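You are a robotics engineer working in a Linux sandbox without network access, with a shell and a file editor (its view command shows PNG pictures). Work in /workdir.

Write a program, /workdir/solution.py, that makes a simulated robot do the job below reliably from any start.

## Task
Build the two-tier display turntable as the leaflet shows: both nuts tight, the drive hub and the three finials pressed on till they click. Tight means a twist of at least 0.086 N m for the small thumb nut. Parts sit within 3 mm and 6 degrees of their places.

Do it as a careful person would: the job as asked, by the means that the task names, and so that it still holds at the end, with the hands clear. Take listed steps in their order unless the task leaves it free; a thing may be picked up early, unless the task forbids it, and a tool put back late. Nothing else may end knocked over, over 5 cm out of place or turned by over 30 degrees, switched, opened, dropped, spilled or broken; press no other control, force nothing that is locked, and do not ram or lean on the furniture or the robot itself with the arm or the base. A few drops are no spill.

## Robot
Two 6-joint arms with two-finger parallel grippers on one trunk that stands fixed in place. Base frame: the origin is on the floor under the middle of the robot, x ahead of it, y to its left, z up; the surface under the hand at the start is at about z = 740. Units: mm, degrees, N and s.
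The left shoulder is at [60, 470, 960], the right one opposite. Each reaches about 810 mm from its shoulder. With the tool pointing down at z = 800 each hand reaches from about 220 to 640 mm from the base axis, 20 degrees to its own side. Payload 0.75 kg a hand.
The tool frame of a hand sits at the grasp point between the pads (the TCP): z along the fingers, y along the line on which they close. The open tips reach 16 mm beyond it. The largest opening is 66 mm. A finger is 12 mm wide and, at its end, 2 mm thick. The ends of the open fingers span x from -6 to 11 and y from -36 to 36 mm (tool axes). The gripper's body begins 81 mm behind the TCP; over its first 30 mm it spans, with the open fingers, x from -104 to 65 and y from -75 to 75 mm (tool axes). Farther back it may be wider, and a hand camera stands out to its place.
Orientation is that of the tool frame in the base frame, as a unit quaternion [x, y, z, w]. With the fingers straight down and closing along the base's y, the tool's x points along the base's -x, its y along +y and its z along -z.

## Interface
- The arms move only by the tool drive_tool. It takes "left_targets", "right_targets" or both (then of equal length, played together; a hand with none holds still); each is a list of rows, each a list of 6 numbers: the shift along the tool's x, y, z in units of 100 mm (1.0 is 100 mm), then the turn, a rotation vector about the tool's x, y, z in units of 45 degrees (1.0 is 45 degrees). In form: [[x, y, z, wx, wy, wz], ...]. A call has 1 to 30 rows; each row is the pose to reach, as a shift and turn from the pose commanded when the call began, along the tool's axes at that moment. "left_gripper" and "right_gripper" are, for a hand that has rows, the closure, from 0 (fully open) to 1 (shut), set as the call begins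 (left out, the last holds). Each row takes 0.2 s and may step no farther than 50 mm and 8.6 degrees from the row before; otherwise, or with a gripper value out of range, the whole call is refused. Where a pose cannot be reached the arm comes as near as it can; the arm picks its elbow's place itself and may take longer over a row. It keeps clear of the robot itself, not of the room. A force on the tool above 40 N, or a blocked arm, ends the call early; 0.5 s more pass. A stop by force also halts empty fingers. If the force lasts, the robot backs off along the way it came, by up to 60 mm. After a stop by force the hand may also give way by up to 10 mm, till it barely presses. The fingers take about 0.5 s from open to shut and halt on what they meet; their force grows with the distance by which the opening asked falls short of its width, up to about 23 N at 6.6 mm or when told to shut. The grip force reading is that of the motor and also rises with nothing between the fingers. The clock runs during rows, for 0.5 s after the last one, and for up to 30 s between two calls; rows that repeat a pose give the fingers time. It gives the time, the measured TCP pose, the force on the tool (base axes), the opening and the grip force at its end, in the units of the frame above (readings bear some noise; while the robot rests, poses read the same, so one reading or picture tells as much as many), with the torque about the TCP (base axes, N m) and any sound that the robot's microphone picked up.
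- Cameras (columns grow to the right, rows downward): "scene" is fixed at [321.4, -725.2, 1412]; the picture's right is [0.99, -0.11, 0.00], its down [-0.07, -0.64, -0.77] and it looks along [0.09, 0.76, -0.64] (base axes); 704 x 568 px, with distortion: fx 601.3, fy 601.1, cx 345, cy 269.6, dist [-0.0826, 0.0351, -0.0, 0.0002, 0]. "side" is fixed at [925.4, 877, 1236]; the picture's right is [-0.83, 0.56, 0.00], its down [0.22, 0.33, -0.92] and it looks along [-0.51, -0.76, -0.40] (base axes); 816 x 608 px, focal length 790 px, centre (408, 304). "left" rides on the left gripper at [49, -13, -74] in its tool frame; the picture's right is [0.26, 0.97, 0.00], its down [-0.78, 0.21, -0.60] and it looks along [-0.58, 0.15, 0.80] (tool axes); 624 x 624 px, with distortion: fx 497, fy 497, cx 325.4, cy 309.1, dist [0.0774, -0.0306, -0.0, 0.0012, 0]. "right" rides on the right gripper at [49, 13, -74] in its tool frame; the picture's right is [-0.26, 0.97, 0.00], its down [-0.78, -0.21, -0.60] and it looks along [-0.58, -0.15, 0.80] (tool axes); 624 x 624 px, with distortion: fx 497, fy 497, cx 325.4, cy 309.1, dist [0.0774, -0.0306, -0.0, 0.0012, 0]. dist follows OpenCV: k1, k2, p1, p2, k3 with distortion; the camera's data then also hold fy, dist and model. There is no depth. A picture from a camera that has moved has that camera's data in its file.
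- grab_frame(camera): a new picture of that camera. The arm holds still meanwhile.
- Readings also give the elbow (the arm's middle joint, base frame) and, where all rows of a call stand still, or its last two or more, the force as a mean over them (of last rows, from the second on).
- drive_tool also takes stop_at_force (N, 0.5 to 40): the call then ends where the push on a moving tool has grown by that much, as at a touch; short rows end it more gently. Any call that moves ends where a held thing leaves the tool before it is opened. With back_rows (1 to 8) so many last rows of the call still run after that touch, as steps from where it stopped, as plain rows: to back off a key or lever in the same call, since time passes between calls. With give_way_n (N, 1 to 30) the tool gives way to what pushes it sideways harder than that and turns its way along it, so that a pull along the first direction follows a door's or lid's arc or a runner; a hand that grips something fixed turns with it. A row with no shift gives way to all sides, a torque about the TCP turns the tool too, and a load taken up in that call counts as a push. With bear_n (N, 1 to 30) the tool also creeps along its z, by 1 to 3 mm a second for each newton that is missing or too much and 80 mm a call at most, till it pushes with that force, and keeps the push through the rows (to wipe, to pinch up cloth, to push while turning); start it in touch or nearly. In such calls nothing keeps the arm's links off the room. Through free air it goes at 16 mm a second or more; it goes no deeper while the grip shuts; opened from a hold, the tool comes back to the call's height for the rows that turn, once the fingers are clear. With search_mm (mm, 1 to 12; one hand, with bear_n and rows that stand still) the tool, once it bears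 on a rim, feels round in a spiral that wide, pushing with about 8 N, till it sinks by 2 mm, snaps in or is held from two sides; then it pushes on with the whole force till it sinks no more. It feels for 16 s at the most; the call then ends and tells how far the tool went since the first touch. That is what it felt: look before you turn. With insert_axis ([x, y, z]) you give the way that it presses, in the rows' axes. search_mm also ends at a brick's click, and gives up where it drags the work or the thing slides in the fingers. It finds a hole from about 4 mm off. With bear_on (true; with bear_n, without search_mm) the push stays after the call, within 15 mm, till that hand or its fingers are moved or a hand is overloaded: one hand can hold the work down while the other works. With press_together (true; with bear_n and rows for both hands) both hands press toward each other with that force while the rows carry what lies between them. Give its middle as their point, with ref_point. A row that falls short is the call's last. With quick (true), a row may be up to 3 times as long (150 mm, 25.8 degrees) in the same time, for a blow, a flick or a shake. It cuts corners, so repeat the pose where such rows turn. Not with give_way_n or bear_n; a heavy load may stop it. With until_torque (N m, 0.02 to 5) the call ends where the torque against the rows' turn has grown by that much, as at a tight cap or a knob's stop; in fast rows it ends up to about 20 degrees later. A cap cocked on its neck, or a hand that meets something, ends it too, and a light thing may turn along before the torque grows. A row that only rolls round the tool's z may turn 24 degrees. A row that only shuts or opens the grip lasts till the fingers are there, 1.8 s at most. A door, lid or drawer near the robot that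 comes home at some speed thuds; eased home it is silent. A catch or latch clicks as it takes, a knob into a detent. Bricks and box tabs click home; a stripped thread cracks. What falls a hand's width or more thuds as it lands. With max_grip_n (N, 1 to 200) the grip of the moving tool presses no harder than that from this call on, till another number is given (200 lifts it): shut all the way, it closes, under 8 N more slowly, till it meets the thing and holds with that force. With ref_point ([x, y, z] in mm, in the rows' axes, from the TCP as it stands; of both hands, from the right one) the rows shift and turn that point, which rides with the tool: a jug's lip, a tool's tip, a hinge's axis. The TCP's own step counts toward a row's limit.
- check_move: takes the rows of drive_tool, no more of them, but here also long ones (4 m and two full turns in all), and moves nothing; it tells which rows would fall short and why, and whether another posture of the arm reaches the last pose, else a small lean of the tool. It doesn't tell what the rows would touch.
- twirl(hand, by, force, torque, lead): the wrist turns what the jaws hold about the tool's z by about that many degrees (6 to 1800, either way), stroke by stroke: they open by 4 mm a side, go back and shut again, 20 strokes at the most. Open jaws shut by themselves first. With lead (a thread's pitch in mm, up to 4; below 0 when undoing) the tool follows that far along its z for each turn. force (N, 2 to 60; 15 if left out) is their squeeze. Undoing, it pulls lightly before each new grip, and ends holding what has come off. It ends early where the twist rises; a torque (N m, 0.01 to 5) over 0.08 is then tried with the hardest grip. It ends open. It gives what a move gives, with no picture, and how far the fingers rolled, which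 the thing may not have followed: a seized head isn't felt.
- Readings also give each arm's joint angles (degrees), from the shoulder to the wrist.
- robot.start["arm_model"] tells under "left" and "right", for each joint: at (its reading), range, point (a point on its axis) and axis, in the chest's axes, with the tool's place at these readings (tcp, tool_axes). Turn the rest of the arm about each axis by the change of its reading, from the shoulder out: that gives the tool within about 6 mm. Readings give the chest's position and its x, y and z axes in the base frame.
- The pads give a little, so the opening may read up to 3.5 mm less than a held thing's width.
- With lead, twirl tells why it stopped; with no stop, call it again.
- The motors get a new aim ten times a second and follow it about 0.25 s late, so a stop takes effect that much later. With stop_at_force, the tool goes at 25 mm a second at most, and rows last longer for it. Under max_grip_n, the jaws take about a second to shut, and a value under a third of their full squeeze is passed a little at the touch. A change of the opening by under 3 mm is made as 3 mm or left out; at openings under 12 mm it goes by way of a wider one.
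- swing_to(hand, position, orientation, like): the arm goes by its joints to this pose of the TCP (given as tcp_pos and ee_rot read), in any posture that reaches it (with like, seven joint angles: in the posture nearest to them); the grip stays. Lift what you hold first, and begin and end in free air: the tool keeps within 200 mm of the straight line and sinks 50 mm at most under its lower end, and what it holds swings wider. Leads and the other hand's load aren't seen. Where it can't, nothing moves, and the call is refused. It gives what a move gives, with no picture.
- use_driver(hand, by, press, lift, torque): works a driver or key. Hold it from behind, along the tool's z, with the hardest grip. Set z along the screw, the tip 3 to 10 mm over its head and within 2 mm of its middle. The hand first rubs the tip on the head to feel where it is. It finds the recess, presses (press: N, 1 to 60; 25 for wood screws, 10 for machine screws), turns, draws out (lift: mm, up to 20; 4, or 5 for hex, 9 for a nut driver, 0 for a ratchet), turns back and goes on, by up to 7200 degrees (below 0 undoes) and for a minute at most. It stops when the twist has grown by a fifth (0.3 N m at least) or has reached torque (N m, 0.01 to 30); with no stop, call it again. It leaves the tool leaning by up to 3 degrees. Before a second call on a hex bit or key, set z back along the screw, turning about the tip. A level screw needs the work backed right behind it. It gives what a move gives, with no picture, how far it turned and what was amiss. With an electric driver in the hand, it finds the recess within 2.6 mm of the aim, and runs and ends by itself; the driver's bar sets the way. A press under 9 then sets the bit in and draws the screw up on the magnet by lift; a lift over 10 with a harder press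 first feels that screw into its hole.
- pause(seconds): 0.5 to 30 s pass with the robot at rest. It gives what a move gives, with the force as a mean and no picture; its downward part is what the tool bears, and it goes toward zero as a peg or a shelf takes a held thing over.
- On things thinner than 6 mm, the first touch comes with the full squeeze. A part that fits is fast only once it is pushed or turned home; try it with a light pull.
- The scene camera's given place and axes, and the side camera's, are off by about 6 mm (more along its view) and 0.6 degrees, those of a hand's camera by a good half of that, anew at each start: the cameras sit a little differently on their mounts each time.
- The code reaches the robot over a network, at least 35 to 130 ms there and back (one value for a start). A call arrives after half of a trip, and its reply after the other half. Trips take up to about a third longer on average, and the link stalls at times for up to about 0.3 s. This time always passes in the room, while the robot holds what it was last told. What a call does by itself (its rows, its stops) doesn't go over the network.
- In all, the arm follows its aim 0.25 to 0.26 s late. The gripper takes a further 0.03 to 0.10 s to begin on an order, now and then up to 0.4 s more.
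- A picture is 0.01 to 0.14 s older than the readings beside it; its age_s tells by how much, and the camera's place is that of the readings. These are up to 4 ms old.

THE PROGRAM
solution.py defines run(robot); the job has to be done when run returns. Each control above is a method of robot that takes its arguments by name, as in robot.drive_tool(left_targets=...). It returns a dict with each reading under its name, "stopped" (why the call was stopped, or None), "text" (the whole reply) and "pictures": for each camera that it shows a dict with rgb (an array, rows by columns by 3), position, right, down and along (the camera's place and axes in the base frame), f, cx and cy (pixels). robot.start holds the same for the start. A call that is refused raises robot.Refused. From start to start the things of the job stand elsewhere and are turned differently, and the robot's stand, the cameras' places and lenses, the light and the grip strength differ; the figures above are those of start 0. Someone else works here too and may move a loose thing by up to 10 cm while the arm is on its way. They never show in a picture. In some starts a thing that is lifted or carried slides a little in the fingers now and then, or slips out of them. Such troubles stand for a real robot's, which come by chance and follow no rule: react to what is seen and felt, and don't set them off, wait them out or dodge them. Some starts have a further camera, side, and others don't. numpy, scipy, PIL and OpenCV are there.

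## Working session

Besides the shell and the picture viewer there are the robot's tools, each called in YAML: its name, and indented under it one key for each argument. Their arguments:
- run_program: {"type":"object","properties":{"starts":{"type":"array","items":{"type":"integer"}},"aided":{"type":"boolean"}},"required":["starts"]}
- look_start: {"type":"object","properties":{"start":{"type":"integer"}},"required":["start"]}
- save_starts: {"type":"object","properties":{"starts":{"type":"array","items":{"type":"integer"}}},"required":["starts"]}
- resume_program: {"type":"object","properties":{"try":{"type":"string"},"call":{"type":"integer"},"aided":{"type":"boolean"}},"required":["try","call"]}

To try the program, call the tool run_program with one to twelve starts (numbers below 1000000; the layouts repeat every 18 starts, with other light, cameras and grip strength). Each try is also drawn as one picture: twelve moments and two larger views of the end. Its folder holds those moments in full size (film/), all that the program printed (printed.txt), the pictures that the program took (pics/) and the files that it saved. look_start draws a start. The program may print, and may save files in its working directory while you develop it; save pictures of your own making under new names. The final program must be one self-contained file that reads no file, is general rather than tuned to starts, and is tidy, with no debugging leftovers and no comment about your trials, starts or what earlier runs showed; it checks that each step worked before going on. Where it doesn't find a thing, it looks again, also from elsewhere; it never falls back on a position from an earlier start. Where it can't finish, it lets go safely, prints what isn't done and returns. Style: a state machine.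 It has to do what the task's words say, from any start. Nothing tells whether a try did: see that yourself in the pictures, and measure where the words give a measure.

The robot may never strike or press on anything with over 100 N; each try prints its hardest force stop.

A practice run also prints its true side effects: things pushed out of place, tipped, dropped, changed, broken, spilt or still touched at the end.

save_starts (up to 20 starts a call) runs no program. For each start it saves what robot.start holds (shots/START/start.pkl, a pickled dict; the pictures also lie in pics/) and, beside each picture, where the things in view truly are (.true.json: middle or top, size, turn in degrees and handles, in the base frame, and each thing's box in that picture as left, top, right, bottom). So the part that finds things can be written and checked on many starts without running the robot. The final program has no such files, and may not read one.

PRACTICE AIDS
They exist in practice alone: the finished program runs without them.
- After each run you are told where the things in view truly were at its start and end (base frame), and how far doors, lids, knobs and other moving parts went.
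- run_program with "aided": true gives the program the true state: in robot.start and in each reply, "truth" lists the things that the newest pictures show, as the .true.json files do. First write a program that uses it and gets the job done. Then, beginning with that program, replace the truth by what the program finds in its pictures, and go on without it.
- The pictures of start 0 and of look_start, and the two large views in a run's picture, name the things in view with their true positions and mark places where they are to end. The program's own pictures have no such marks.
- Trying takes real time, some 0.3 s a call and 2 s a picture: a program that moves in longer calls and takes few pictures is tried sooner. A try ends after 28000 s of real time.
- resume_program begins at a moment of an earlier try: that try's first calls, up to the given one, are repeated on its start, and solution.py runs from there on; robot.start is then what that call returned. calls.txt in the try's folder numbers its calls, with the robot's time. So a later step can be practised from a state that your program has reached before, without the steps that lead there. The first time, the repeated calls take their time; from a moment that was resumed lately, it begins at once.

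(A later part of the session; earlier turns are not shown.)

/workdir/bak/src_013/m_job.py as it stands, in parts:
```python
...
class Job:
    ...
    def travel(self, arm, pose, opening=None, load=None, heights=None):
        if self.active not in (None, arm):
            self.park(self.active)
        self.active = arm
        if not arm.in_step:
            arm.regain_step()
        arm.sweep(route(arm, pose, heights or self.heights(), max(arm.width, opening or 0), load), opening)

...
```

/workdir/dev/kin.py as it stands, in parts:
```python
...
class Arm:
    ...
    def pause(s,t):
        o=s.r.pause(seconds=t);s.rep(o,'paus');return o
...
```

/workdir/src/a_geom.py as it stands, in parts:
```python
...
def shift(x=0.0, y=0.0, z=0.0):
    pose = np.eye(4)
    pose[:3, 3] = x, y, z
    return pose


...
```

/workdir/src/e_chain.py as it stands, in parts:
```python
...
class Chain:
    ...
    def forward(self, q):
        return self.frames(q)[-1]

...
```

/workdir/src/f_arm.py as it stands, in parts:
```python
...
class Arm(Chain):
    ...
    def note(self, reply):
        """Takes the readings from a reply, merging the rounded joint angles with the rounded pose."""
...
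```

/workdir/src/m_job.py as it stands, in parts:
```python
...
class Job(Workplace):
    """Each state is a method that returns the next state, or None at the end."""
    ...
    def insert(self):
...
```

```bash
cd /workdir; sed -n '/^\[73 /,/^\[132 /p' runs/014_start1/trace.txt | cut -c1-200
```

```text
[73 150.5] l p[487.6  65.8 819.5] q[41.51 54.53 49.52  3.33 71.74 -9.77] lag[-0.09  0.83 -0.47  0.12  0.55 -0.05] w48.1 F[2.2, -1.8, 2.6] T[0.25, 0.14, -0.04]
[75 152.1] l p[488.3  66.1 810.4] q[41.54 55.1  50.23  3.02 70.22 -9.78] lag[-0.04  0.74 -0.16 -0.01  0.21 -0.21] w48.1 F[-0.5, 1.8, 2.1] T[0.07, 0.16, 0.02]
[76 153.2] l p[488.4  67.5 810.2] q[41.53 55.11 50.23  2.73 70.48 -9.79] lag[-0.08  2.11  0.14 -0.07  0.25 -0.4 ] w48.1 F[-7.3, 6.7, -3.9] T[-0.24, -0.15, 0.02]
[77 154.2] l p[488.6  66.8 810.9] q[41.54 55.11 50.08  2.81 70.52 -9.5 ] lag[-0.07  2.11 -0.01 -0.11  0.52 -0.19] w48.1 F[-2.2, 2.3, -2.3] T[0.0, -0.08, -0.06]
[78 155.2] l p[489.8  65.8 810.6] q[41.52 55.11 50.18  2.82 69.92 -9.77] lag[-0.08  2.1   0.23  0.06  0.04  0.01] w48.1 F[11.0, -10.5, -1.8] T[0.15, 0.23, 0.05]
[79 156.2] l p[488.7  68.  810.3] q[41.53 55.13 50.16  2.53 70.59 -9.77] lag[-0.06  2.13  0.12 -0.14 -0.08 -0.29] w48.1 F[5.7, -3.5, -3.0] T[-0.2, -0.14, 0.04]
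[80 157.2] l p[488.1  65.7 810.3] q[41.52 55.13 50.19  3.2  70.23 -9.48] lag[-0.08  2.1   0.17  0.07  0.26 -0.06] w48.1 F[12.7, -10.2, -2.8] T[0.24, 0.17, 0.0]
[81 158.2] l p[489.5  68.6 810.9] q[41.51 55.15 50.01  2.3  70.74 -9.68] lag[-0.09  2.12 -0.04 -0.08  0.57  0.25] w48.1 F[-6.0, 5.4, -3.3] T[-0.21, -0.15, 0.04]
[82 159.2] l p[488.4  66.  810.9] q[41.5  55.11 50.11  3.12 70.35 -9.8 ] lag[-0.07  2.07  0.23  0.03  0.14  0.21] w48.1 F[11.7, -10.2, -1.5] T[0.24, 0.14, -0.01]
[83 160.4] l p[488.2  68.2 808.8] q[41.5  55.13 50.47  2.69 70.29 -9.79] lag[-0.07  0.48  0.06  0.04  0.47  0.04] w48.1 F[0.7, -0.3, 2.7] T[0.04, 0.16, -0.04]
[84 161.4] l p[489.3  67.8 807.8] q[41.5  55.13 50.68  2.55 69.7  -9.79] lag[-0.07  1.85  0.57 -0.21  0.31 -0.08] w48.1 F[-2.0, 2.3, -2.3] T[0.11, 0.15, 0.0]
[85 162.4] l p[489.1  67.4 808. ] q[41.49 55.15 50.61  2.7  69.73 -9.77] lag[-0.08  1.86  0.3  -0.3   0.47  0.06] w48.1 F[-7.8, 7.1, -3.4] T[-0.04, -0.11, 0.01]
[86 163.4] l p[490.   65.4 810.9] q[41.54 55.12 50.1   2.85 69.92 -9.77] lag[-0.03  1.82 -0.15 -0.27  0.73  0.08] w48.1 F[-1.1, 0.9, -1.7] T[0.2, 0.15, -0.02]
[87 164.4] l p[491.1  65.5 813.9] q[41.52 55.12 49.5   2.62 70.53 -9.7 ] lag[-0.08  1.85 -0.23 -0.13  0.5  -0.08] w48.1 F[-10.2, 7.5, -2.5] T[-0.2, -0.15, 0.0]
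[88 165.5] l p[490.3  66.1 814.1] q[41.52 55.14 49.41  2.68 70.93 -9.71] lag[-0.08  1.87  0.27 -0.37  0.25  0.07] w48.1 F[-8.7, 7.3, -2.5] T[-0.12, -0.24, -0.04]
[89 166.5] l p[490.3  66.1 814.1] q[41.52 55.14 49.41  2.68 70.93 -9.71] lag[-0.07  1.85  0.36 -0.43 -0.11  0.21] w48.1 F[5.8, -5.5, -1.1] T[0.17, 0.11, -0.02]
[90 167.5] l p[489.9  66.1 814.1] q[41.51 55.14 49.4   2.79 71.01 -9.69] lag[-0.08  1.85  0.36 -0.38 -0.39  0.25] w48.1 F[7.6, -7.6, -2.1] T[0.03, -0.03, -0.04]
[92 170.6] l p[488.3  67.2 794.8] q[41.54 56.81 49.91  2.8  69.5  -9.99] lag[-0.04  0.29 -0.29 -0.15  0.45 -0.1 ] w48.1 F[-13.4, 11.9, 6.2] T[-0.15, -0.2, 0.03]
[94 171.9] l p[488.5  67.1 798.4] q[41.51 56.79 49.22  2.84 70.41 -9.98] lag[-0.09  1.73 -0.39 -0.18  0.69  0.13] w48.1 F[-10.9, 10.6, -1.6] T[-0.14, -0.23, 0.02]
[95 173.5] l p[488.3  66.8 798.4] q[ 41.52  56.79  49.22   2.94  70.4  -10.  ] lag[-0.09  1.73 -0.4  -0.08  0.68  0.11] w63.1 F[-0.1, -0.3, 1.1] T[0.19, 0.15, -0.04]
[96 176.1] l p[486.2  69.4 838.8] q[ 41.39  53.14  48.39   3.12  75.22 -10.01] lag[ 0.08  3.44  0.17 -0.02  0.01  0.1 ] w63.1 F[-0.5, -1.6, -5.7] T[-0.21, -0.17, 0.03]
[98 179.3] l p[334.8  77.4 824.7] q[ 58.72  27.67 102.04 -19.39  37.32  56.83] lag[-0.2   2.63 -0.24  0.4   0.4  -0.57] w31.9 F[7.0, -9.8, -3.8] T[0.24, 0.13, 0.1]
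[100 181.1] l p[342.5  77.5 808.9] q[ 58.19  30.18 101.53 -21.68  35.39  59.22] lag[ 0.2   0.14  0.63  0.17  0.49 -0.06] w31.9 F[-4.2, 7.1, 3.7] T[0.25, 0.13, 0.11]
[101 182.1] l p[343.1  74.3 809.5] q[ 58.18  30.18 101.54 -21.63  34.42  58.58] lag[-0.01  1.35  0.35  0.3   0.13 -0.17] w31.9 F[3.7, -5.6, -1.8] T[0.19, 0.09, 0.04]
[102 183.1] l p[343.7  75.  809.7] q[ 58.16  30.18 101.51 -21.9   34.6   59.11] lag[-0.02  1.35  0.32  0.12 -0.42 -0.3 ] w31.9 F[3.3, -4.9, -3.3] T[-0.26, -0.02, -0.04]
[103 184.1] l p[342.8  76.6 809.1] q[ 58.16  30.18 101.52 -21.63  35.12  58.89] lag[ 0.01  1.35  0.36 -0.13 -0.1   0.02] w31.9 F[2.4, -3.6, -1.2] T[-0.03, -0.05, -0.03]
[104 185.1] l p[342.4  75.9 809.1] q[ 58.17  30.17 101.54 -21.41  34.93  58.82] lag[ 0.01  1.34  0.36  0.23  0.43 -0.18] w31.9 F[0.8, -2.0, -1.5] T[0.18, 0.01, 0.02]
[105 186.1] l p[342.3  75.9 809. ] q[ 58.18  30.18 101.54 -21.39  34.93  58.82] lag[ 0.01  1.36  0.35  0.4   0.6  -0.36] w31.9 F[-2.2, 2.5, -1.8] T[0.09, 0.0, 0.01]
[106 187.1] l p[343.5  74.  809.7] q[ 58.19  30.21 101.49 -21.87  34.38  59.13] lag[ 0.02  1.37  0.29  0.26  0.22 -0.2 ] w31.9 F[-0.1, -1.9, -0.2] T[0.24, 0.05, 0.06]
[107 188.1] l p[342.5  76.  809.2] q[ 58.22  30.18 101.53 -21.69  35.01  58.9 ] lag[ 0.03  1.32  0.39  0.07 -0.03 -0.03] w31.9 F[-1.0, 1.2, -2.6] T[-0.28, -0.1, -0.09]
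[108 189.7] l p[350.3  74.1 787. ] q[ 57.5   33.75 100.43 -23.28  32.39  60.02] lag[ 0.14  0.26  0.9   0.03  0.05 -0.21] w31.9 F[-5.6, 6.6, 4.7] T[0.23, 0.12, 0.13]
[109 190.7] l p[351.4  72.2 785.6] q[ 57.37  34.26  99.63 -22.31  32.73  59.51] lag[ 0.09  0.26  0.96  0.   -0.56  0.17] w31.9 F[-6.5, 8.3, 2.0] T[-0.21, -0.07, -0.14]
[110 192.3] l p[351.5  72.  785.6] q[ 57.36  34.35  99.41 -22.09  33.01  59.12] lag[ 0.08  0.35  0.74  0.22 -0.27 -0.21] w17.3 F[-5.7, 7.9, 3.2] T[-0.21, -0.1, -0.07]
[111 194.6] l p[352.8  71.5 818.4] q[ 57.33  30.45  98.63 -19.71  37.42  56.32] lag[-0.14  2.56  0.56  0.04  0.04  0.24] w17.3 F[0.9, 0.6, -7.2] T[-0.21, -0.15, -0.08]
[112 197.8] l p[530.3  36.8 816. ] q[40.78 56.09 49.24  3.8  55.92 -4.19] lag[ 0.04  0.79 -0.16 -0.13  0.6   0.08] w17.3 F[-13.1, 10.6, 1.7] T[0.01, -0.1, -0.01]
[114 199.2] l p[533.   35.1 812.3] q[40.61 56.36 49.74  4.3  54.04 -4.41] lag[ 0.08  1.1  -1.15 -0.23  0.96  0.17] w17.3 F[2.2, -2.3, 4.0] T[0.16, 0.23, -0.02]
[115 200.3] l p[531.6  39.2 813. ] q[40.37 55.45 51.33  4.5  53.63 -4.87] lag[ 0.04  3.44 -0.5  -0.14  0.7  -0.17] w17.3 F[16.8, -15.3, -2.8] T[0.21, 0.22, 0.01]
[116 201.3] l p[532.8  37.7 812.4] q[40.39 55.49 51.53  4.58 52.72 -4.51] lag[-0.15  2.13  0.01 -0.27  0.08 -0.15] w17.3 F[8.7, -6.1, -0.9] T[0.24, 0.2, -0.06]
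[117 202.3] l p[529.9  39.4 808.5] q[40.38 55.5  52.13  4.83 52.82 -4.78] lag[-0.18  2.11  0.4  -0.09 -0.53  0.07] w17.3 F[10.4, -8.9, -3.1] T[-0.01, -0.11, -0.01]
[118 203.3] l p[528.8  37.8 806.2] q[40.65 56.48 50.42  4.39 54.42 -4.6 ] lag[-0.14  1.06 -0.25  0.    0.41 -0.12] w17.3 F[-14.1, 12.2, 1.7] T[-0.16, -0.18, 0.02]
[119 204.3] l p[533.2  38.1 808.2] q[40.38 56.26 50.73  4.39 53.24 -4.59] lag[ 0.21  3.66 -0.88 -0.34  0.72  0.19] w17.3 F[17.7, -15.3, -3.7] T[0.25, 0.18, -0.03]
[120 205.3] l p[531.7  38.3 805.7] q[40.38 56.28 51.13  4.7  53.02 -4.69] lag[ 0.02  2.37 -0.19 -0.31 -0.16  0.28] w17.3 F[3.8, -4.9, -2.3] T[-0.11, -0.26, 0.01]
[121 206.3] l p[531.4  38.4 805.6] q[40.36 56.29 51.11  4.82 53.1  -4.68] lag[-0.    2.35 -0.61 -0.08  0.5   0.41] w17.3 F[9.9, -9.6, -0.8] T[0.06, 0.02, 0.01]
[122 207.3] l p[532.1  36.9 809.5] q[40.38 55.92 51.21  5.01 52.84 -5.47] lag[ 0.03  3.35 -0.2   0.17  0.33 -0.2 ] w17.3 F[16.9, -15.0, -5.3] T[0.23, 0.17, -0.02]
[123 208.4] l p[531.9  39.5 808.4] q[40.39 55.93 51.27  4.31 53.29 -4.2 ] lag[ 0.03  2.05 -0.43 -0.22  0.04  0.16] w17.3 F[7.5, -6.6, -0.5] T[-0.07, -0.18, 0.0]
[124 209.5] l p[530.7  38.1 806.7] q[40.38 55.94 51.64  5.   52.73 -4.99] lag[ 0.01  2.06 -0.13 -0.12  0.22  0.15] w17.3 F[3.0, -2.8, -1.1] T[0.15, 0.03, -0.02]
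[125 210.5] l p[530.5  38.7 805.2] q[40.38 55.93 51.98  4.92 52.39 -4.99] lag[ 0.01  2.02 -0.14  0.32  0.13 -0.21] w17.3 F[11.0, -9.8, 1.1] T[0.19, 0.28, 0.02]
[126 211.5] l p[531.   38.5 805.3] q[40.37 55.96 51.92  4.89 52.32 -4.99] lag[ 0.01  2.07 -0.55  0.48  0.45 -0.35] w17.3 F[8.1, -7.2, 0.0] T[0.14, 0.21, 0.0]
[127 212.5] l p[531.7  39.1 805.3] q[40.38 55.93 51.98  4.52 52.19 -4.66] lag[ 0.02  2.01 -0.43  0.24  0.58 -0.15] w17.3 F[6.3, -6.9, 0.2] T[0.11, 0.26, 0.02]
[128 213.5] l p[531.9  39.2 805.3] q[40.38 55.93 51.98  4.42 52.18 -4.68] lag[ 0.01  2.04 -0.49 -0.29  0.76  0.23] w17.3 F[-3.6, 3.9, -0.5] T[-0.11, -0.05, 0.04]
[129 214.6] l p[532.4  38.2 805.5] q[40.36 55.92 52.05  4.7  51.76 -4.67] lag[-0.01  2.03 -0.41 -0.31  0.51  0.4 ] w17.3 F[2.7, -2.6, 0.2] T[0.21, 0.2, -0.04]
[131 216.7] l p[531.9  37.9 799.1] q[40.35 56.36 52.52  5.01 50.72 -5.2 ] lag[ 0.    0.13 -0.64  0.14  0.01  0.06] w17.3 F[-4.0, 3.3, 4.1] T[0.01, 0.02, 0.04]
[133 218.0] l p[532.   38.  798.1] q[40.31 56.38 52.72  5.13 50.41 -5.17] lag[-0.03  2.03 -0.32 -0.05 -0.03  0.31] w17.3 F[7.9, -5.9, -3.1] T[-0.16, -0.37, 0.05]
[134 219.6] l p[530.2  39.6 795.6] q[40.33 56.36 53.13  5.03 50.53 -5.39] lag[-0.    2.01  0.1  -0.15  0.09  0.1 ] w32.1 F[10.7, -8.8, -1.9] T[-0.13, -0.02, 0.02]
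[135 222.2] l p[519.1  52.6 833. ] q[40.12 49.12 59.72  4.93 51.55 -5.59] lag[ 0.17  3.1  -0.28 -0.31  0.03  0.34] w32.1 F[14.1, -13.0, -4.6] T[-0.18, -0.19, 0.05]
[137 226.4] l p[292.1 326.  825.1] q[ 26.84   3.6  139.02   9.21  34.68 -51.61] lag[-0.09  0.23 -0.27  0.36  0.25 -0.48] w38.2 F[0.9, -1.1, 5.1] T[0.12, 0.24, -0.11]
[139 227.9] l p[293.4 325.8 809.4] q[ 27.07   6.78 139.43   9.11  30.99 -51.5 ] lag[-0.2   0.21 -0.27 -0.15  0.3  -0.06] w38.2 F[1.3, -0.4, 4.2] T[0.13, 0.21, -0.09]
[140 229.0] l p[293.1 325.4 809.3] q[ 27.06   6.79 139.44   9.4   30.99 -51.59] lag[-0.01  1.03  0.   -0.32  0.34  0.2 ] w38.2 F[2.3, -0.3, -2.0] T[-0.02, 0.05, -0.01]
[141 230.6] l p[293.5 323.8 787.9] q[ 27.18  11.3  139.74  11.21  26.21 -53.39] lag[-0.37  0.07  0.07 -0.03  0.51 -0.1 ] w38.2 F[-3.4, 2.6, 3.7] T[0.04, 0.06, -0.06]
[142 231.8] l p[292.7 323.4 783.9] q[ 27.29  12.18 139.75  11.5   25.53 -53.69] lag[-0.11  0.16 -0.   -0.22  0.75  0.17] w38.2 F[-3.7, 1.7, 4.7] T[0.09, 0.23, -0.06]
[143 233.4] l p[294.8 322.8 784.1] q[ 27.28  12.16 139.75  11.51  24.93 -53.68] lag[-0.13  0.15 -0.01 -0.21  0.15  0.18] w23.2 F[1.5, 0.7, 6.2] T[0.12, 0.29, -0.1]
[144 235.6] l p[296.1 321.8 814. ] q[ 27.42   6.17 138.86   9.31  31.51 -51.21] lag[-0.04  1.87  0.09 -0.2   0.16  0.21] w23.2 F[-0.9, -0.2, -8.3] T[-0.1, -0.23, 0.05]
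[145 239.9] l p[536.2 131.  819.7] q[ 33.45  53.15  52.23   3.62  69.93 -11.68] lag[-0.22  0.7  -0.22  0.01  0.74 -0.39] w23.2 F[-5.1, 3.7, 2.5] T[0.25, 0.25, -0.02]
[147 241.5] l p[536.2 130.7 808.5] q[ 33.47  53.89  53.02   3.64  68.19 -10.28] lag[-0.16  0.55  0.09 -0.28  0.15 -0.16] w23.2 F[-0.8, 1.1, 3.8] T[0.17, 0.19, -0.07]
[148 242.5] l p[533.3 131.8 806.2] q[ 33.57  53.89  53.44   3.58  68.43 -10.08] lag[-0.09  1.83  0.75 -0.15 -0.34  0.08] w23.2 F[12.8, -8.8, -0.3] T[0.08, 0.26, -0.01]
[149 243.5] l p[534.1 131.2 806.3] q[ 33.63  53.89  53.44   3.37  68.14 -10.1 ] lag[-0.11  1.82  0.32 -0.06  0.38  0.36] w23.2 F[1.9, -1.2, -0.7] T[0.09, 0.29, 0.06]
[150 244.6] l p[534.6 130.3 806.3] q[ 33.75  53.89  53.45   3.13  67.85 -10.09] lag[-0.06  1.83  0.34 -0.02  0.36  0.51] w23.2 F[2.0, -1.6, -0.4] T[0.06, 0.27, 0.01]
[151 245.6] l p[535.2 131.  805.4] q[ 33.8   53.9   53.62   2.72  67.59 -10.18] lag[-0.14  1.84  0.49 -0.06 -0.14  0.15] w23.2 F[11.2, -8.0, -0.5] T[0.08, 0.25, 0.03]
[152 246.6] l p[534.5 129.3 804.7] q[ 33.79  54.67  52.19   3.29  68.9  -10.3 ] lag[ 0.19  0.81  0.15 -0.14  0.17  0.3 ] w23.2 F[-15.2, 9.9, 1.4] T[-0.07, -0.22, -0.04]
[153 247.6] l p[535.4 131.2 804.3] q[ 33.8   54.65  52.32   2.6   68.83 -10.22] lag[ 0.    2.06  0.08  0.04  0.04 -0.18] w23.2 F[8.6, -5.2, -1.6] T[-0.09, 0.0, -0.01]
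[154 248.6] l p[536.6 131.  808.9] q[33.82 54.24 52.21  2.41 69.02 -9.59] lag[-0.    3.02  0.07 -0.26  0.17  0.12] w23.2 F[17.4, -10.2, -4.6] T[0.08, 0.24, -0.03]
[155 249.6] l p[534.4 131.2 807.3] q[33.82 54.25 52.5   2.74 69.12 -9.88] lag[-0.01  1.78  0.17 -0.02  0.    0.3 ] w23.2 F[11.0, -7.2, -1.7] T[-0.03, -0.15, -0.01]
[156 250.6] l p[534.6 132.1 806.1] q[33.88 54.22 52.8   2.28 68.82 -9.92] lag[ 0.05  1.75  0.16 -0.1   0.41  0.14] w23.2 F[11.0, -6.0, -0.2] T[0.08, 0.26, 0.04]
[157 251.6] l p[535.9 131.9 805.8] q[ 33.52  54.25  52.82   3.21  68.45 -10.61] lag[ 0.09  0.45  0.33 -0.22  0.13 -0.05] w23.2 F[0.1, -0.7, 2.4] T[0.2, 0.2, -0.01]
[158 252.6] l p[534.7 131.9 805.8] q[ 33.53  54.25  52.81   3.41  68.74 -10.2 ] lag[-0.1   1.7   0.12 -0.2   0.21  0.  ] w23.2 F[1.6, -0.7, -1.2] T[-0.03, -0.24, -0.03]
[159 253.7] l p[534.5 132.  805.6] q[ 33.53  54.24  52.88   3.42  68.71 -10.49] lag[-0.1   1.68  0.19  0.04  0.39  0.14] w23.2 F[-1.9, 2.0, -1.4] T[0.06, 0.0, 0.01]
[160 254.7] l p[536.2 130.8 805.7] q[ 33.53  54.24  52.88   3.43  68.11 -10.46] lag[-0.11  1.7   0.13  0.11  0.13 -0.06] w23.2 F[5.8, -4.0, -0.2] T[0.14, 0.11, -0.01]
[161 255.7] l p[534.2 132.2 806.2] q[ 33.59  54.25  52.72   3.23  69.04 -10.31] lag[-0.05  1.7  -0.04 -0.05  0.36  0.17] w23.2 F[-8.1, 6.3, -2.3] T[-0.21, -0.2, 0.02]
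[163 258.0] l p[536.6 130.4 796.1] q[ 33.61  55.06  53.19   3.22  66.8  -10.3 ] lag[-0.08  0.09 -0.09 -0.03  0.18  0.08] w23.2 F[1.0, -1.0, 7.6] T[0.23, 0.33, -0.04]
[165 259.3] l p[536.9 130.5 797.5] q[ 33.59  55.1   52.84   3.22  67.23 -10.3 ] lag[-0.12  1.71 -0.24 -0.14  0.98  0.03] w23.2 F[-15.3, 11.9, -0.9] T[-0.13, -0.11, 0.02]
[166 260.9] l p[538.2 129.4 797.6] q[ 33.59  55.1   52.85   3.27  66.75 -10.31] lag[-0.12  1.71 -0.23 -0.09  0.5   0.02] w38.2 F[2.7, -1.0, 0.7] T[0.19, 0.18, -0.05]
[167 263.5] l p[536.9 131.4 839.5] q[ 33.47  50.83  52.89   3.34  70.51 -10.36] lag[ 0.07  3.04  0.01 -0.04  0.04 -0.04] w38.2 F[14.0, -9.5, -3.8] T[-0.18, -0.19, 0.07]
[169 266.6] l p[339.8 248.6 822. ] q[ 35.71  15.   122.13   4.51  38.72 -19.3 ] lag[-0.3   2.56 -0.27  0.07 -0.15 -0.25] w38.2 F[8.2, -6.1, -4.0] T[0.13, 0.23, 0.01]
[171 268.1] l p[341.3 247.9 810.6] q[ 35.82  16.86 122.27   4.1   36.52 -18.4 ] lag[-0.05  0.56 -0.09 -0.22  0.08 -0.15] w38.2 F[-1.1, 0.0, 4.1] T[0.19, 0.17, -0.04]
[172 269.8] l p[343.2 246.  790.1] q[ 35.85  20.29 122.31   4.49  32.79 -18.41] lag[-0.18  0.2  -0.06  0.02  0.25 -0.19] w38.2 F[0.5, -0.4, 4.6] T[0.15, 0.17, -0.07]
[173 271.0] l p[342.9 245.8 785.4] q[ 35.88  21.06 122.32   4.59  32.11 -18.39] lag[-0.09  0.07 -0.03 -0.07  0.23  0.09] w38.2 F[0.8, -0.6, 4.6] T[0.15, 0.21, -0.06]
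[174 272.6] l p[342.8 245.7 785. ] q[ 35.92  21.14 122.29   4.52  32.11 -18.29] lag[-0.05  0.15 -0.06 -0.15  0.24  0.19] w23.2 F[-1.5, 2.3, 4.5] T[-0.05, -0.1, -0.02]
[175 274.8] l p[340.4 248.1 813.8] q[ 35.93  16.37 122.13   3.92  37.44 -17.49] lag[-0.09  1.88  0.59 -0.08 -0.08  0.01] w23.2 F[-0.8, 0.9, -6.9] T[-0.18, -0.19, 0.05]
[176 278.5] l p[437.4  35.4 819.1] q[47.64 51.15 56.21  1.82 68.62  3.41] lag[-0.09  0.5   0.09  0.18  0.74 -0.36] w23.2 F[-5.4, 7.1, 2.7] T[0.15, 0.21, -0.03]
[178 280.1] l p[440.7  33.6 810.9] q[47.62 52.   56.23  1.49 66.93  3.6 ] lag[-0.12  0.62 -0.25 -0.12  0.55 -0.2 ] w23.2 F[-0.4, 1.1, 3.3] T[0.24, 0.15, -0.02]
[179 281.1] l p[439.2  35.3 809. ] q[47.61 51.99 56.62  1.51 67.    3.6 ] lag[-0.1   1.87  0.36 -0.25 -0.34 -0.22] w23.2 F[8.7, -9.5, -2.2] T[-0.21, -0.21, 0.0]
[180 282.1] l p[437.6  37.1 805.9] q[47.65 51.99 57.22  1.4  66.81  4.02] lag[-0.07  0.43  0.27 -0.28  0.21 -0.05] w23.2 F[3.2, -3.2, 3.3] T[0.2, 0.21, 0.02]
< truncated lines 93-133 >
...08  22.55 111.59   0.52  46.28 -51.19] lag[ 0.    2.22  0.53 -0.21 -0.11  0.06] w23.0 F[-1.3, -1.4, -7.3] T[0.13, -0.3, 0.03]
[231 355.0] r p[527.4  30.9 832.5] q[ 47.2   65.3   30.83  -1.5   55.05 -84.9 ] lag[-0.04  0.89 -0.19 -0.16  1.24  0.1 ] w23.0 F[-15.9, -17.5, 3.5] T[-0.18, 0.28, 0.0]
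[233 356.6] r p[525.3  31.9 818.4] q[ 47.27  65.23  33.79  -1.1   51.83 -85.18] lag[-0.11 -0.01  1.15 -0.25 -0.4   0.33] w23.0 F[4.0, 4.9, 3.8] T[-0.31, 0.19, 0.0]
[234 357.6] r p[526.3  32.3 820. ] q[ 47.27  65.27  33.51  -1.27  51.82 -85.26] lag[-0.17  1.3   1.24  0.07 -0.24 -0.14] w23.0 F[-10.4, -13.7, -0.2] T[0.11, -0.01, -0.02]
[235 358.6] r p[527.1  32.7 824.6] q[ 47.27  65.24  32.7   -1.38  52.54 -85.28] lag[-0.18  1.23  0.73  0.2  -0.12 -0.41] w23.0 F[-14.0, -15.7, -0.5] T[0.24, -0.17, -0.01]
[236 359.6] r p[528.6  34.  832.7] q[ 47.38  65.28  31.21  -1.9   53.62 -84.59] lag[-0.06  1.3   0.03 -0.23  0.51  0.06] w23.0 F[-15.5, -18.3, 0.6] T[0.28, -0.15, 0.01]
[237 360.7] r p[529.1  36.1 840.4] q[ 47.38  65.34  29.71  -1.47  54.64 -84.98] lag[-0.17  1.33  0.03 -0.12  0.45  0.05] w23.0 F[-16.0, -16.7, 0.1] T[0.22, -0.27, 0.0]
[238 361.7] r p[527.5  35.4 839.1] q[ 47.42  65.28  29.9   -1.38  55.01 -85.  ] lag[ 0.16  3.52 -0.76 -0.37  0.67  0.43] w23.0 F[19.7, 22.1, -2.6] T[-0.33, 0.17, -0.01]
[239 362.7] r p[527.7  34.1 837.9] q[ 47.19  65.05  30.53  -0.77  54.77 -85.89] lag[ 0.15  4.25 -2.08 -0.01  1.08 -0.08] w23.0 F[17.7, 19.0, -4.4] T[0.1, -0.22, 0.03]
[240 363.7] r p[525.8  30.7 833.7] q[ 47.19  65.    31.07  -1.1   55.42 -85.52] lag[ 0.03  2.83 -1.16  0.23  0.47 -0.36] w23.0 F[12.9, 13.9, -1.0] T[0.25, -0.19, -0.01]
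[241 365.3] r p[525.5  29.4 815.7] q[ 47.19  65.81  32.88  -1.4   53.01 -84.98] lag[ 0.03  1.09 -1.37 -0.14  1.14  0.06] w23.0 F[0.4, 1.0, 4.2] T[-0.23, 0.22, -0.02]
[242 366.3] r p[525.8  30.6 815.9] q[ 47.21  65.8   32.98  -1.26  52.53 -84.97] lag[ 0.05  2.5  -0.88 -0.14  1.4   0.17] w23.0 F[-5.5, -3.9, -0.6] T[-0.23, 0.15, -0.03]
[243 367.3] r p[526.8  32.4 814.5] q[ 47.23  65.79  33.54  -1.19  51.16 -85.5 ] lag[ 0.05  2.5  -0.43 -0.1   0.42 -0.09] w23.0 F[14.4, 16.1, -1.3] T[-0.23, 0.21, -0.06]
[244 368.3] r p[524.9  28.9 809.8] q[ 47.21  65.55  34.6   -1.5   51.31 -85.01] lag[ 0.01  2.27  0.07  0.01 -0.18 -0.18] w23.0 F[17.0, 18.4, -1.4] T[-0.17, 0.26, 0.04]
[245 369.4] r p[525.   29.3 809.8] q[ 47.21  65.56  34.64  -1.41  51.17 -85.  ] lag[ 0.03  2.5  -0.95 -0.38  1.09  0.21] w23.0 F[13.6, 15.8, -1.1] T[-0.29, 0.14, 0.01]
[246 370.4] r p[526.3  31.5 809.7] q[ 47.18  65.58  34.92  -1.11  49.93 -85.4 ] lag[ 0.    2.52 -0.7  -0.22  0.71 -0.  ] w23.0 F[-5.0, -5.4, -0.2] T[0.1, -0.23, 0.02]
[248 371.7] r p[526.9  31.5 808.8] q[ 47.2   65.51  35.33  -1.4   49.33 -85.1 ] lag[ 0.05  0.46 -1.21 -0.36  0.08  0.02] w23.0 F[10.8, 13.1, 10.0] T[-0.16, 0.09, 0.0]
[250 373.0] r p[525.8  30.3 809.2] q[ 47.14  64.37  37.64  -1.16  47.87 -85.38] lag[-0.04  1.33  1.3   0.15 -1.04 -0.41] w23.0 F[18.0, 19.6, 0.7] T[-0.31, 0.09, -0.04]
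[251 375.4] r p[526.1  29.9 809.3] q[ 47.12  64.36  37.63  -1.28  47.95 -85.4 ] lag[-0.05  1.31  1.29  0.03 -0.96 -0.42] w37.8 F[4.2, 4.0, 1.3] T[-0.15, 0.26, -0.01]
[252 378.0] r p[507.5  11.7 844. ] q[ 47.18  53.17  52.9   -1.16  44.21 -85.29] lag[-0.15  2.88  0.42  0.33  0.06 -0.39] w37.8 F[17.0, 17.5, -3.0] T[-0.21, 0.26, -0.02]
[254 383.9] r p[ 351.4 -399.8  979.9] q[ 13.71  -6.43 114.33   0.6   73.39  15.11] lag[ 0.17  1.73 -0.09 -0.09 -0.08  0.06] w65.9 F[10.1, 3.3, 0.2] T[0.06, -0.15, 0.01]
[255 388.1] l p[347.3 -98.3 814.7] q[ 61.02  47.34  71.34   7.71  28.75 143.61] lag[-0.2   0.5   0.53  0.13  0.27 -0.6 ] w38.0 F[-5.1, 12.0, 4.0] T[0.28, 0.09, -0.11]
[257 389.9] l p[ 353.2 -109.7  795.9] q[ 61.22  51.81  66.43   6.33  29.12 145.33] lag[ 0.08  0.63  0.35 -0.4  -0.02  0.28] w38.0 F[-7.4, 13.9, 2.7] T[-0.22, -0.11, 0.04]
[258 391.5] l p[ 357.6 -118.9  779.2] q[ 61.26  55.87  61.61   6.2   30.11 144.62] lag[-0.06  0.89  0.02  0.29  0.31 -0.38] w38.0 F[-8.7, 14.1, 3.4] T[-0.19, -0.18, 0.03]
[259 392.5] l p[ 357.4 -120.5  778.5] q[ 61.25  56.14  61.32   6.82  29.93 144.73] lag[-0.03  0.73  0.25  0.47  0.58 -0.65] w38.0 F[-7.6, 12.8, 4.5] T[0.28, 0.11, -0.03]
[260 394.1] l p[ 358.  -120.6  779.2] q[ 61.24  56.12  61.24   6.59  29.95 145.09] lag[-0.03  0.71  0.17  0.24  0.59 -0.3 ] w23.0 F[-6.9, 11.4, 3.9] T[0.26, 0.13, -0.03]
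[261 396.3] l p[ 359.4 -121.6  812.5] q[ 61.3   52.72  61.22   5.41  32.93 146.41] lag[ 0.05  3.41  0.09 -0.19  0.18  0.22] w23.0 F[0.8, -1.2, -5.3] T[-0.03, -0.06, 0.01]
[262 400.8] l p[539.9 138.2 827.6] q[22.47 55.55 52.12 36.4  74.33 53.91] lag[ 0.02  0.69 -0.66 -0.45  0.43  0.31] w23.0 F[2.8, -1.4, 3.8] T[0.13, 0.19, -0.15]
[264 402.4] l p[539.6 138.4 816.2] q[22.46 56.5  52.54 36.67 73.23 53.2 ] lag[-0.02  0.72 -0.46 -0.34  0.18  0.13] w23.0 F[3.2, -1.6, 4.0] T[0.1, 0.22, -0.17]
[265 403.4] l p[538.2 139.  812.3] q[22.47 56.66 53.   36.71 72.93 52.84] lag[-0.    0.66 -0.03 -0.32  0.1  -0.1 ] w23.0 F[-6.3, 2.4, 3.5] T[0.08, 0.06, -0.08]
[266 404.4] l p[539.8 139.3 814.8] q[22.31 56.85 52.18 36.79 73.61 53.19] lag[ 0.13  0.34  0.8  -0.45 -0.21 -0.1 ] w23.0 F[-10.4, 3.8, 2.5] T[0.08, -0.05, -0.05]
[267 405.4] l p[539.9 138.1 815.8] q[22.32 56.85 52.09 37.12 73.61 53.11] lag[-0.04  1.73  0.38 -0.43  0.19  0.23] w23.0 F[-9.0, 4.7, -1.2] T[0.07, -0.06, 0.01]
[268 406.5] l p[539.3 138.4 816.8] q[22.31 56.84 51.93 37.09 74.03 53.04] lag[-0.07  1.72  0.33 -0.25  0.17  0.23] w23.0 F[-10.4, 4.3, -1.8] T[0.07, -0.25, 0.16]
[269 407.5] l p[540.7 137.8 818.6] q[22.3  56.83 51.6  37.11 74.04 53.01] lag[-0.06  1.72  0.15 -0.17  0.63 -0.06] w23.0 F[-9.3, 4.0, -0.5] T[0.05, 0.17, -0.12]
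[270 408.5] l p[541.  137.6 818.8] q[22.3  56.85 51.52 37.11 74.03 53.01] lag[-0.05  1.75  0.4  -0.02 -0.01 -0.37] w23.0 F[2.6, -0.4, -1.0] T[0.02, 0.1, -0.04]
[271 409.5] l p[541.5 138.1 821.5] q[22.31 56.84 50.9  36.71 74.73 53.81] lag[-0.05  1.72 -0.14 -0.24  0.3   0.08] w23.0 F[-12.5, 4.3, -0.5] T[-0.07, -0.2, 0.1]
[272 410.5] l p[541.  137.9 823. ] q[22.33 56.84 50.63 36.68 75.16 53.81] lag[-0.03  1.73  0.22 -0.44  0.26  0.33] w23.0 F[-10.4, 4.3, -1.5] T[-0.02, -0.25, 0.14]
[274 413.6] l p[541.7 138.  805.4] q[22.39 58.64 50.42 36.59 73.82 52.72] lag[ 0.    0.18 -0.11  0.58  0.62  0.26] w23.0 F[-9.3, 5.1, 11.7] T[-0.14, 0.02, 0.03]
[276 414.9] l p[541.8 137.9 805.8] q[22.33 58.49 50.75 36.92 73.55 52.23] lag[-0.12  1.57  0.79  0.08  0.18 -0.27] w23.0 F[10.1, -3.5, 2.2] T[0.06, 0.23, -0.14]
[277 416.3] l p[541.9 138.2 805.7] q[22.33 58.48 50.74 36.79 73.55 52.2 ] lag[-0.11  1.57  0.78 -0.05  0.18 -0.3 ] w37.8 F[-1.1, 0.5, -0.2] T[-0.04, 0.13, -0.05]
[278 418.9] l p[553.2 157.7 843.2] q[20.03 55.46 49.33 36.23 77.84 52.35] lag[ 0.14  3.3  -0.02  0.05  0.15 -0.1 ] w37.8 F[7.4, -3.8, -5.3] T[-0.12, -0.2, 0.18]
[280 422.6] l p[347.7 400.7 977.2] q[ 11.37  -8.65 117.11   2.29  72.59  12.81] lag[-0.1   1.61 -0.1   0.35  0.39 -0.24] w65.9 F[9.7, -3.1, 1.3] T[-0.04, 0.21, 0.01]
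[281 426.7] r p[ 361.6 -197.9  821.7] q[ 35.79  21.79 112.32  20.23  39.4  -67.78] lag[-0.35  0.54  0.47 -0.05  0.33 -0.46] w37.8 F[-6.6, -5.5, 3.5] T[-0.16, 0.25, 0.11]
[283 428.4] r p[ 361.  -190.8  806.3] q[ 36.19  24.19 112.47  23.41  36.45 -69.79] lag[-0.43  0.21  0.19  0.06  0.68 -0.29] w37.8 F[-3.0, -1.9, 3.6] T[-0.17, 0.28, 0.14]
[284 429.4] r p[ 360.5 -192.4  805.7] q[ 36.26  24.18 112.49  22.49  36.64 -69.39] lag[-0.22  1.19 -0.15  0.16 -0.19 -0.48] w37.8 F[2.1, 1.0, -2.2] T[0.13, -0.24, -0.1]
[285 430.5] r p[ 358.9 -192.5  805.7] q[ 36.4   24.16 112.47  22.19  37.04 -68.8 ] lag[-0.15  1.18 -0.2  -0.29 -0.11 -0.07] w37.8 F[1.5, 0.4, -1.7] T[0.14, -0.22, -0.1]
[286 432.2] r p[ 355.5 -186.6  782.1] q[ 37.41  27.72 112.35  23.82  33.82 -70.09] lag[-0.15  0.22  0.72  0.15  0.21 -0.13] w37.8 F[-8.3, -5.9, 5.1] T[-0.17, 0.25, 0.13]
[287 433.2] r p[ 359.8 -186.   780.5] q[ 37.06  28.23 111.92  24.4   33.33 -70.8 ] lag[ 0.17  0.32  0.58 -0.35  0.29  0.32] w37.8 F[-7.3, -6.5, 3.8] T[-0.16, 0.26, 0.14]
[288 434.8] r p[ 359.8 -185.9  780.4] q[ 37.07  28.27 111.88  24.4   33.35 -70.79] lag[ 0.17  0.36  0.54 -0.36  0.31  0.32] w23.0 F[-10.9, -7.4, 5.5] T[-0.01, -0.18, -0.06]
[289 437.0] r p[ 359.4 -186.5  810.2] q[ 37.08  23.94 111.68  21.74  37.5  -67.67] lag[ 0.04  2.22  0.78 -0.21 -0.32  0.14] w23.0 F[-2.0, -0.8, -7.2] T[0.16, -0.24, -0.1]
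[290 440.9] r p[436.4  31.5 827.1] q[48.47 58.04 43.71 15.99 64.03  1.62] lag[-0.06  0.26  1.36  0.05 -0.11 -0.39] w23.0 F[-15.0, -17.9, 2.1] T[-0.22, 0.09, 0.11]
[292 442.5] r p[442.9  37.8 824.2] q[48.56 59.64 41.36 15.54 63.08  2.24] lag[-0.01  0.29  0.49 -0.07 -0.05  0.15] w23.0 F[-8.0, -9.1, 4.4] T[-0.23, 0.2, 0.06]
[293 443.6] r p[440.5  36.  824.8] q[48.57 59.64 41.09 15.58 64.31  2.01] lag[ 0.03  1.59  0.54 -0.12 -0.34  0.29] w23.0 F[-6.8, -7.8, -2.0] T[0.17, -0.28, -0.11]
[294 444.6] r p[439.5  34.8 825.3] q[48.55 59.64 40.89 15.49 65.01  1.92] lag[ 0.02  1.6   0.62 -0.07  0.2   0.23] w23.0 F[-11.6, -12.7, -1.7] T[0.29, -0.1, -0.13]
[295 445.6] r p[441.6  37.  828.3] q[48.56 59.62 40.49 15.49 64.63  2.01] lag[ 0.04  1.57  0.42 -0.2   0.56  0.09] w23.0 F[-6.1, -6.0, 0.3] T[-0.19, 0.2, 0.14]
[296 446.6] r p[441.9  37.5 828.5] q[48.58 59.62 40.46 15.5  64.49  1.9 ] lag[ 0.04  1.6   0.8  -0.06 -0.61 -0.16] w23.0 F[1.6, 2.0, -1.6] T[0.06, -0.2, -0.02]
[297 447.6] r p[440.8  35.8 831.1] q[48.57 59.63 39.78 15.22 65.91  2.23] lag[ 0.03  1.6   0.14 -0.17  0.05 -0.11] w23.0 F[-12.8, -13.3, -1.8] T[0.26, -0.16, -0.05]
[298 448.6] r p[442.1  38.2 831. ] q[48.57 59.45 40.39 15.62 64.52  2.22] lag[ 0.    3.61 -0.69 -0.24  0.51  0.12] w23.0 F[18.9, 21.0, -2.8] T[-0.28, 0.18, 0.09]
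[299 449.6] r p[439.3  35.  829.7] q[48.58 59.45 40.38 15.41 65.78  2.2 ] lag[ 0.03  2.23 -0.37 -0.03  0.35 -0.  ] w23.0 F[-6.2, -5.5, -1.9] T[0.26, -0.16, -0.1]
[300 451.1] r p[440.8  38.  824.2] q[48.57 59.66 41.31 16.   63.53  1.82] lag[ 0.03  0.03 -0.52  0.12  0.58  0.2 ] w23.0 F[7.4, 6.6, 8.5] T[-0.2, 0.15, 0.1]
[301 452.1] r p[440.6  36.5 824.1] q[48.56 59.67 41.2  15.7  64.02  2.09] lag[ 0.02  1.5  -0.3   0.44  0.01  0.21] w23.0 F[-1.6, -1.6, 2.3] T[0.25, -0.08, -0.06]
[302 453.1] r p[440.4  35.7 824.4] q[48.57 59.58 41.25 15.5  64.25  2.01] lag[ 0.04  1.4  -0.13  0.34 -0.05  0.45] w23.0 F[0.5, 2.1, 2.4] T[0.4, -0.13, -0.14]
[304 456.1] r p[444.9  40.1 823.6] q[48.59 59.47 42.03 15.69 61.43  1.01] lag[ 0.04 -1.73 -0.66  0.57 -0.59  0.13] w23.0 F[-4.1, -4.7, 16.3] T[0.36, -0.13, -0.1]
[306 457.3] r p[445.3  40.3 823.8] q[48.58 59.47 42.02 15.71 61.33  0.54] lag[ 0.02  1.46 -0.21  0.32  0.04 -0.1 ] w23.0 F[9.3, 9.5, 4.7] T[-0.09, 0.09, 0.03]
[307 459.3] r p[446.7  41.1 823.6] q[48.52 59.47 42.18 15.83 60.69  0.4 ] lag[-0.04  1.46 -0.05  0.44 -0.59 -0.24] w37.8 F[2.8, 2.3, -0.3] T[0.22, -0.19, -0.09]
[308 461.9] r p[444.9  21.7 855. ] q[47.44 52.86 48.82 15.8  61.61 -1.  ] lag[ 0.04  3.3  -0.22 -0.05 -0.11 -0.13] w37.8 F[14.1, 16.5, -2.6] T[0.13, -0.26, -0.11]
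[310 466.2] r p[ 348.4 -399.9  978.8] q[ 13.79  -7.15 115.33   0.63  72.71  14.92] lag[ 0.18  1.37  0.27  0.08 -0.42 -0.03] w65.9 F[10.3, 3.2, -0.2] T[0.11, -0.16, 0.02]
[311 470.4] l p[345.2 -59.9 819.9] q[ 62.31  45.82  69.08  -6.42  45.5  -23.73] lag[-0.25  0.53  0.27  0.25  0.62 -0.12] w37.8 F[-6.2, 12.1, 2.9] T[0.3, 0.03, 0.05]
[313 472.2] l p[352.1 -62.7 801.2] q[ 61.7   48.44  68.05  -6.08  43.23 -24.58] lag[-0.03  0.64  0.22 -0.18  0.8  -0.07] w37.8 F[-6.4, 12.2, 3.2] T[0.24, 0.11, 0.03]
[314 473.2] l p[352.  -64.2 800.8] q[ 61.71  48.42  68.3   -5.89  42.41 -24.69] lag[-0.06  1.99  0.19  0.12  0.2  -0.45] w37.8 F[6.5, -11.1, -2.6] T[0.22, 0.18, 0.07]
[315 474.8] l p[355.  -66.7 783.4] q[ 61.67  51.17  66.44  -6.47  41.93 -23.99] lag[ 0.06  0.39  0.84 -0.25  0.16  0.2 ] w37.8 F[-6.7, 12.0, 3.4] T[0.17, 0.15, 0.01]
[316 476.0] l p[356.8 -71.  781.8] q[ 61.65  52.26  64.58  -6.08  42.66 -24.3 ] lag[ 0.13  0.56  0.45 -0.19  0.42  0.23] w37.8 F[-8.2, 14.7, 2.8] T[-0.18, -0.19, -0.02]
[317 477.6] l p[357.4 -72.2 781.9] q[ 61.63  52.29  64.64  -6.07  42.11 -24.29] lag[ 0.11  0.58  0.5  -0.18 -0.13  0.24] w23.0 F[2.4, -5.3, 3.4] T[0.33, 0.15, 0.03]
[318 479.9] l p[358.9 -72.8 814.1] q[ 61.59  49.17  64.14  -5.86  45.42 -24.57] lag[-0.11  3.23  0.3  -0.14  0.08  0.15] w23.0 F[0.7, 0.2, -5.7] T[-0.2, -0.1, -0.06]
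[319 484.0] l p[438.7 128.2 829. ] q[40.19 31.47 92.96  3.39 40.52 -4.91] lag[ 0.32  0.58 -0.36 -0.15  0.24  0.35] w23.0 F[1.7, -1.3, 3.1] T[0.15, 0.25, -0.03]
[321 485.4] l p[438.6 130.9 822.5] q[39.88 31.67 94.23  3.83 38.51 -5.66] lag[ 0.05  0.4  -0.39  0.13  0.58  0.02] w23.0 F[1.1, -1.2, 4.0] T[0.23, 0.18, -0.03]
[322 486.4] l p[439.6 130.5 822.8] q[39.9  31.67 94.24  3.62 38.2  -5.59] lag[-0.06  1.59 -0.11  0.47  0.41 -0.52] w23.0 F[-0.1, 0.2, -0.5] T[0.07, 0.16, 0.02]
[323 487.4] l p[439.6 133.1 822. ] q[39.88 31.7  94.26  2.72 38.63 -4.68] lag[-0.08  1.61 -0.09  0.1   0.34 -0.29] w23.0 F[-1.9, 2.6, -1.7] T[-0.17, -0.16, 0.0]
[324 488.4] l p[441.  130.8 822.9] q[39.87 31.69 94.24  3.19 37.92 -4.82] lag[-0.08  1.57 -0.13 -0.01  0.26  0.11] w23.0 F[4.1, -3.1, 0.0] T[0.2, 0.21, -0.03]
[325 489.4] l p[440.4 132.3 822.6] q[39.87 31.67 94.26  2.81 38.33 -4.78] lag[-0.07  1.56 -0.09 -0.31 -0.02  0.34] w23.0 F[2.2, -1.2, -1.5] T[-0.19, -0.17, 0.07]
[326 490.4] l p[440.4 132.3 822.6] q[39.87 31.67 94.26  2.81 38.33 -4.78] lag[-0.07  1.58 -0.11 -0.39  0.11  0.58] w23.0 F[1.5, -0.9, -1.8] T[-0.21, -0.19, 0.06]
[327 491.4] l p[439.8 131.8 822.5] q[39.87 31.68 94.26  3.21 38.33 -5.39] lag[-0.07  1.59 -0.1  -0.37  0.12  0.2 ] w23.0 F[0.7, -0.4, -1.6] T[-0.12, -0.24, -0.03]
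[328 492.6] l p[438.5 132.6 815. ] q[39.9  32.43 94.52  3.21 37.71 -4.78] lag[-0.04  0.6  -0.27 -0.3   0.33  0.31] w23.0 F[-3.7, 3.1, 1.6] T[-0.16, -0.26, 0.02]
[329 493.7] l p[439.5 131.6 815.7] q[39.89 32.41 94.51  3.29 37.32 -4.99] lag[-0.08  1.77  0.   -0.02  0.43  0.12] w23.0 F[2.0, -1.6, -1.2] T[0.11, 0.23, 0.03]
[330 494.7] l p[439.9 132.1 815.7] q[39.88 32.4  94.51  3.02 37.33 -4.79] lag[-0.08  1.79  0.01 -0.14  0.5   0.02] w23.0 F[-3.2, 2.8, -1.2] T[-0.08, -0.03, 0.0]
[331 495.7] l p[439.4 130.1 816. ] q[39.97 32.42 94.48  3.53 37.09 -5.37] lag[ 0.02  1.81 -0.02  0.05  0.32 -0.09] w23.0 F[4.9, -3.7, -1.7] T[0.18, 0.17, -0.05]
[332 496.7] l p[440.1 131.9 815.7] q[39.96 32.43 94.48  2.71 37.3  -4.28] lag[-0.08  1.8   0.01  0.11  0.04  0.01] w23.0 F[2.1, -0.1, -2.6] T[-0.17, -0.19, 0.02]
[334 498.6] l p[438.7 131.9 809.7] q[40.   32.98 94.85  3.02 36.43 -4.98] lag[-0.03  0.11 -0.21  0.25  0.26 -0.18] w23.0 F[-2.4, 2.6, 5.8] T[0.01, 0.05, 0.01]
[336 499.9] l p[438.5 131.7 809.7] q[40.   32.99 94.85  3.11 36.43 -5.39] lag[-0.07  1.78 -0.01  0.14  0.16 -0.3 ] w23.0 F[1.5, -1.2, 0.9] T[0.25, 0.19, -0.02]
[337 501.5] l p[439.1 132.  809.9] q[40.02 32.99 94.83  2.73 36.42 -5.07] lag[-0.05  1.77 -0.03 -0.24  0.14  0.03] w37.8 F[3.9, -2.2, -0.8] T[0.14, 0.29, 0.01]
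[338 504.1] l p[431.4 140.5 852.6] q[39.96 26.37 96.92  2.3  40.51 -4.99] lag[-0.09  2.49 -0.12 -0.33 -0.2   0.15] w37.8 F[10.4, -6.9, -4.7] T[-0.2, -0.16, 0.0]
```

```bash
cd /workdir; cat > solution.py <<'EOF'
import os,sys
os.environ['OMP_NUM_THREADS']=os.environ['OPENBLAS_NUM_THREADS']='1'
sys.path.insert(0,'/workdir/src')
import devlog,m_job
from m_job import *
def run(robot):
    job=Job(robot);a=job.arms[0]
    job.travel(a,shift(480,130,930)@TOOL_DOWN)
    Z=[[0]*6]
    def test(name,f,n=14):
        Q=[];t=[]
        for i in range(n):
            r=f();a.note(r);Q.append(a.q.copy());t.append(r['t'])
        Q=np.array(Q);print(name,'dt',np.diff(t).mean().round(2),'std',Q[2:].std(0),'dstd',np.diff(Q[2:],axis=0).std(0)/1.41)
        print('    j4',Q[:,3]-Q[:,3].mean());print('    j5',Q[:,4]-Q[:,4].mean())
    test('row1',lambda:robot.drive_tool(left_targets=Z),30)
    test('row6',lambda:robot.drive_tool(left_targets=Z*6))
    test('pause',lambda:robot.pause(seconds=0.5),6)
    test('other',lambda:robot.drive_tool(right_targets=Z),8)
    test('stopf',lambda:robot.drive_tool(left_targets=Z,stop_at_force=40))
    test('quick',lambda:robot.drive_tool(left_targets=Z,quick=True))
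    test('torque',lambda:robot.drive_tool(left_targets=[[0,0,0,0,0,0.0001]],until_torque=5))
    test('giveway',lambda:robot.drive_tool(left_targets=Z,give_way_n=30))
    test('grip',lambda:robot.drive_tool(left_targets=Z,left_gripper=0.0))
    P=a.forward(a.aim)
    test('swing',lambda:robot.swing_to(hand='left',position=P[:3,3].tolist(),orientation=Rotation.from_matrix(P[:3,:3]).as_quat().tolist(),like=np.insert(a.aim,2,0).tolist()))
EOF
```

```text
(no output)
```

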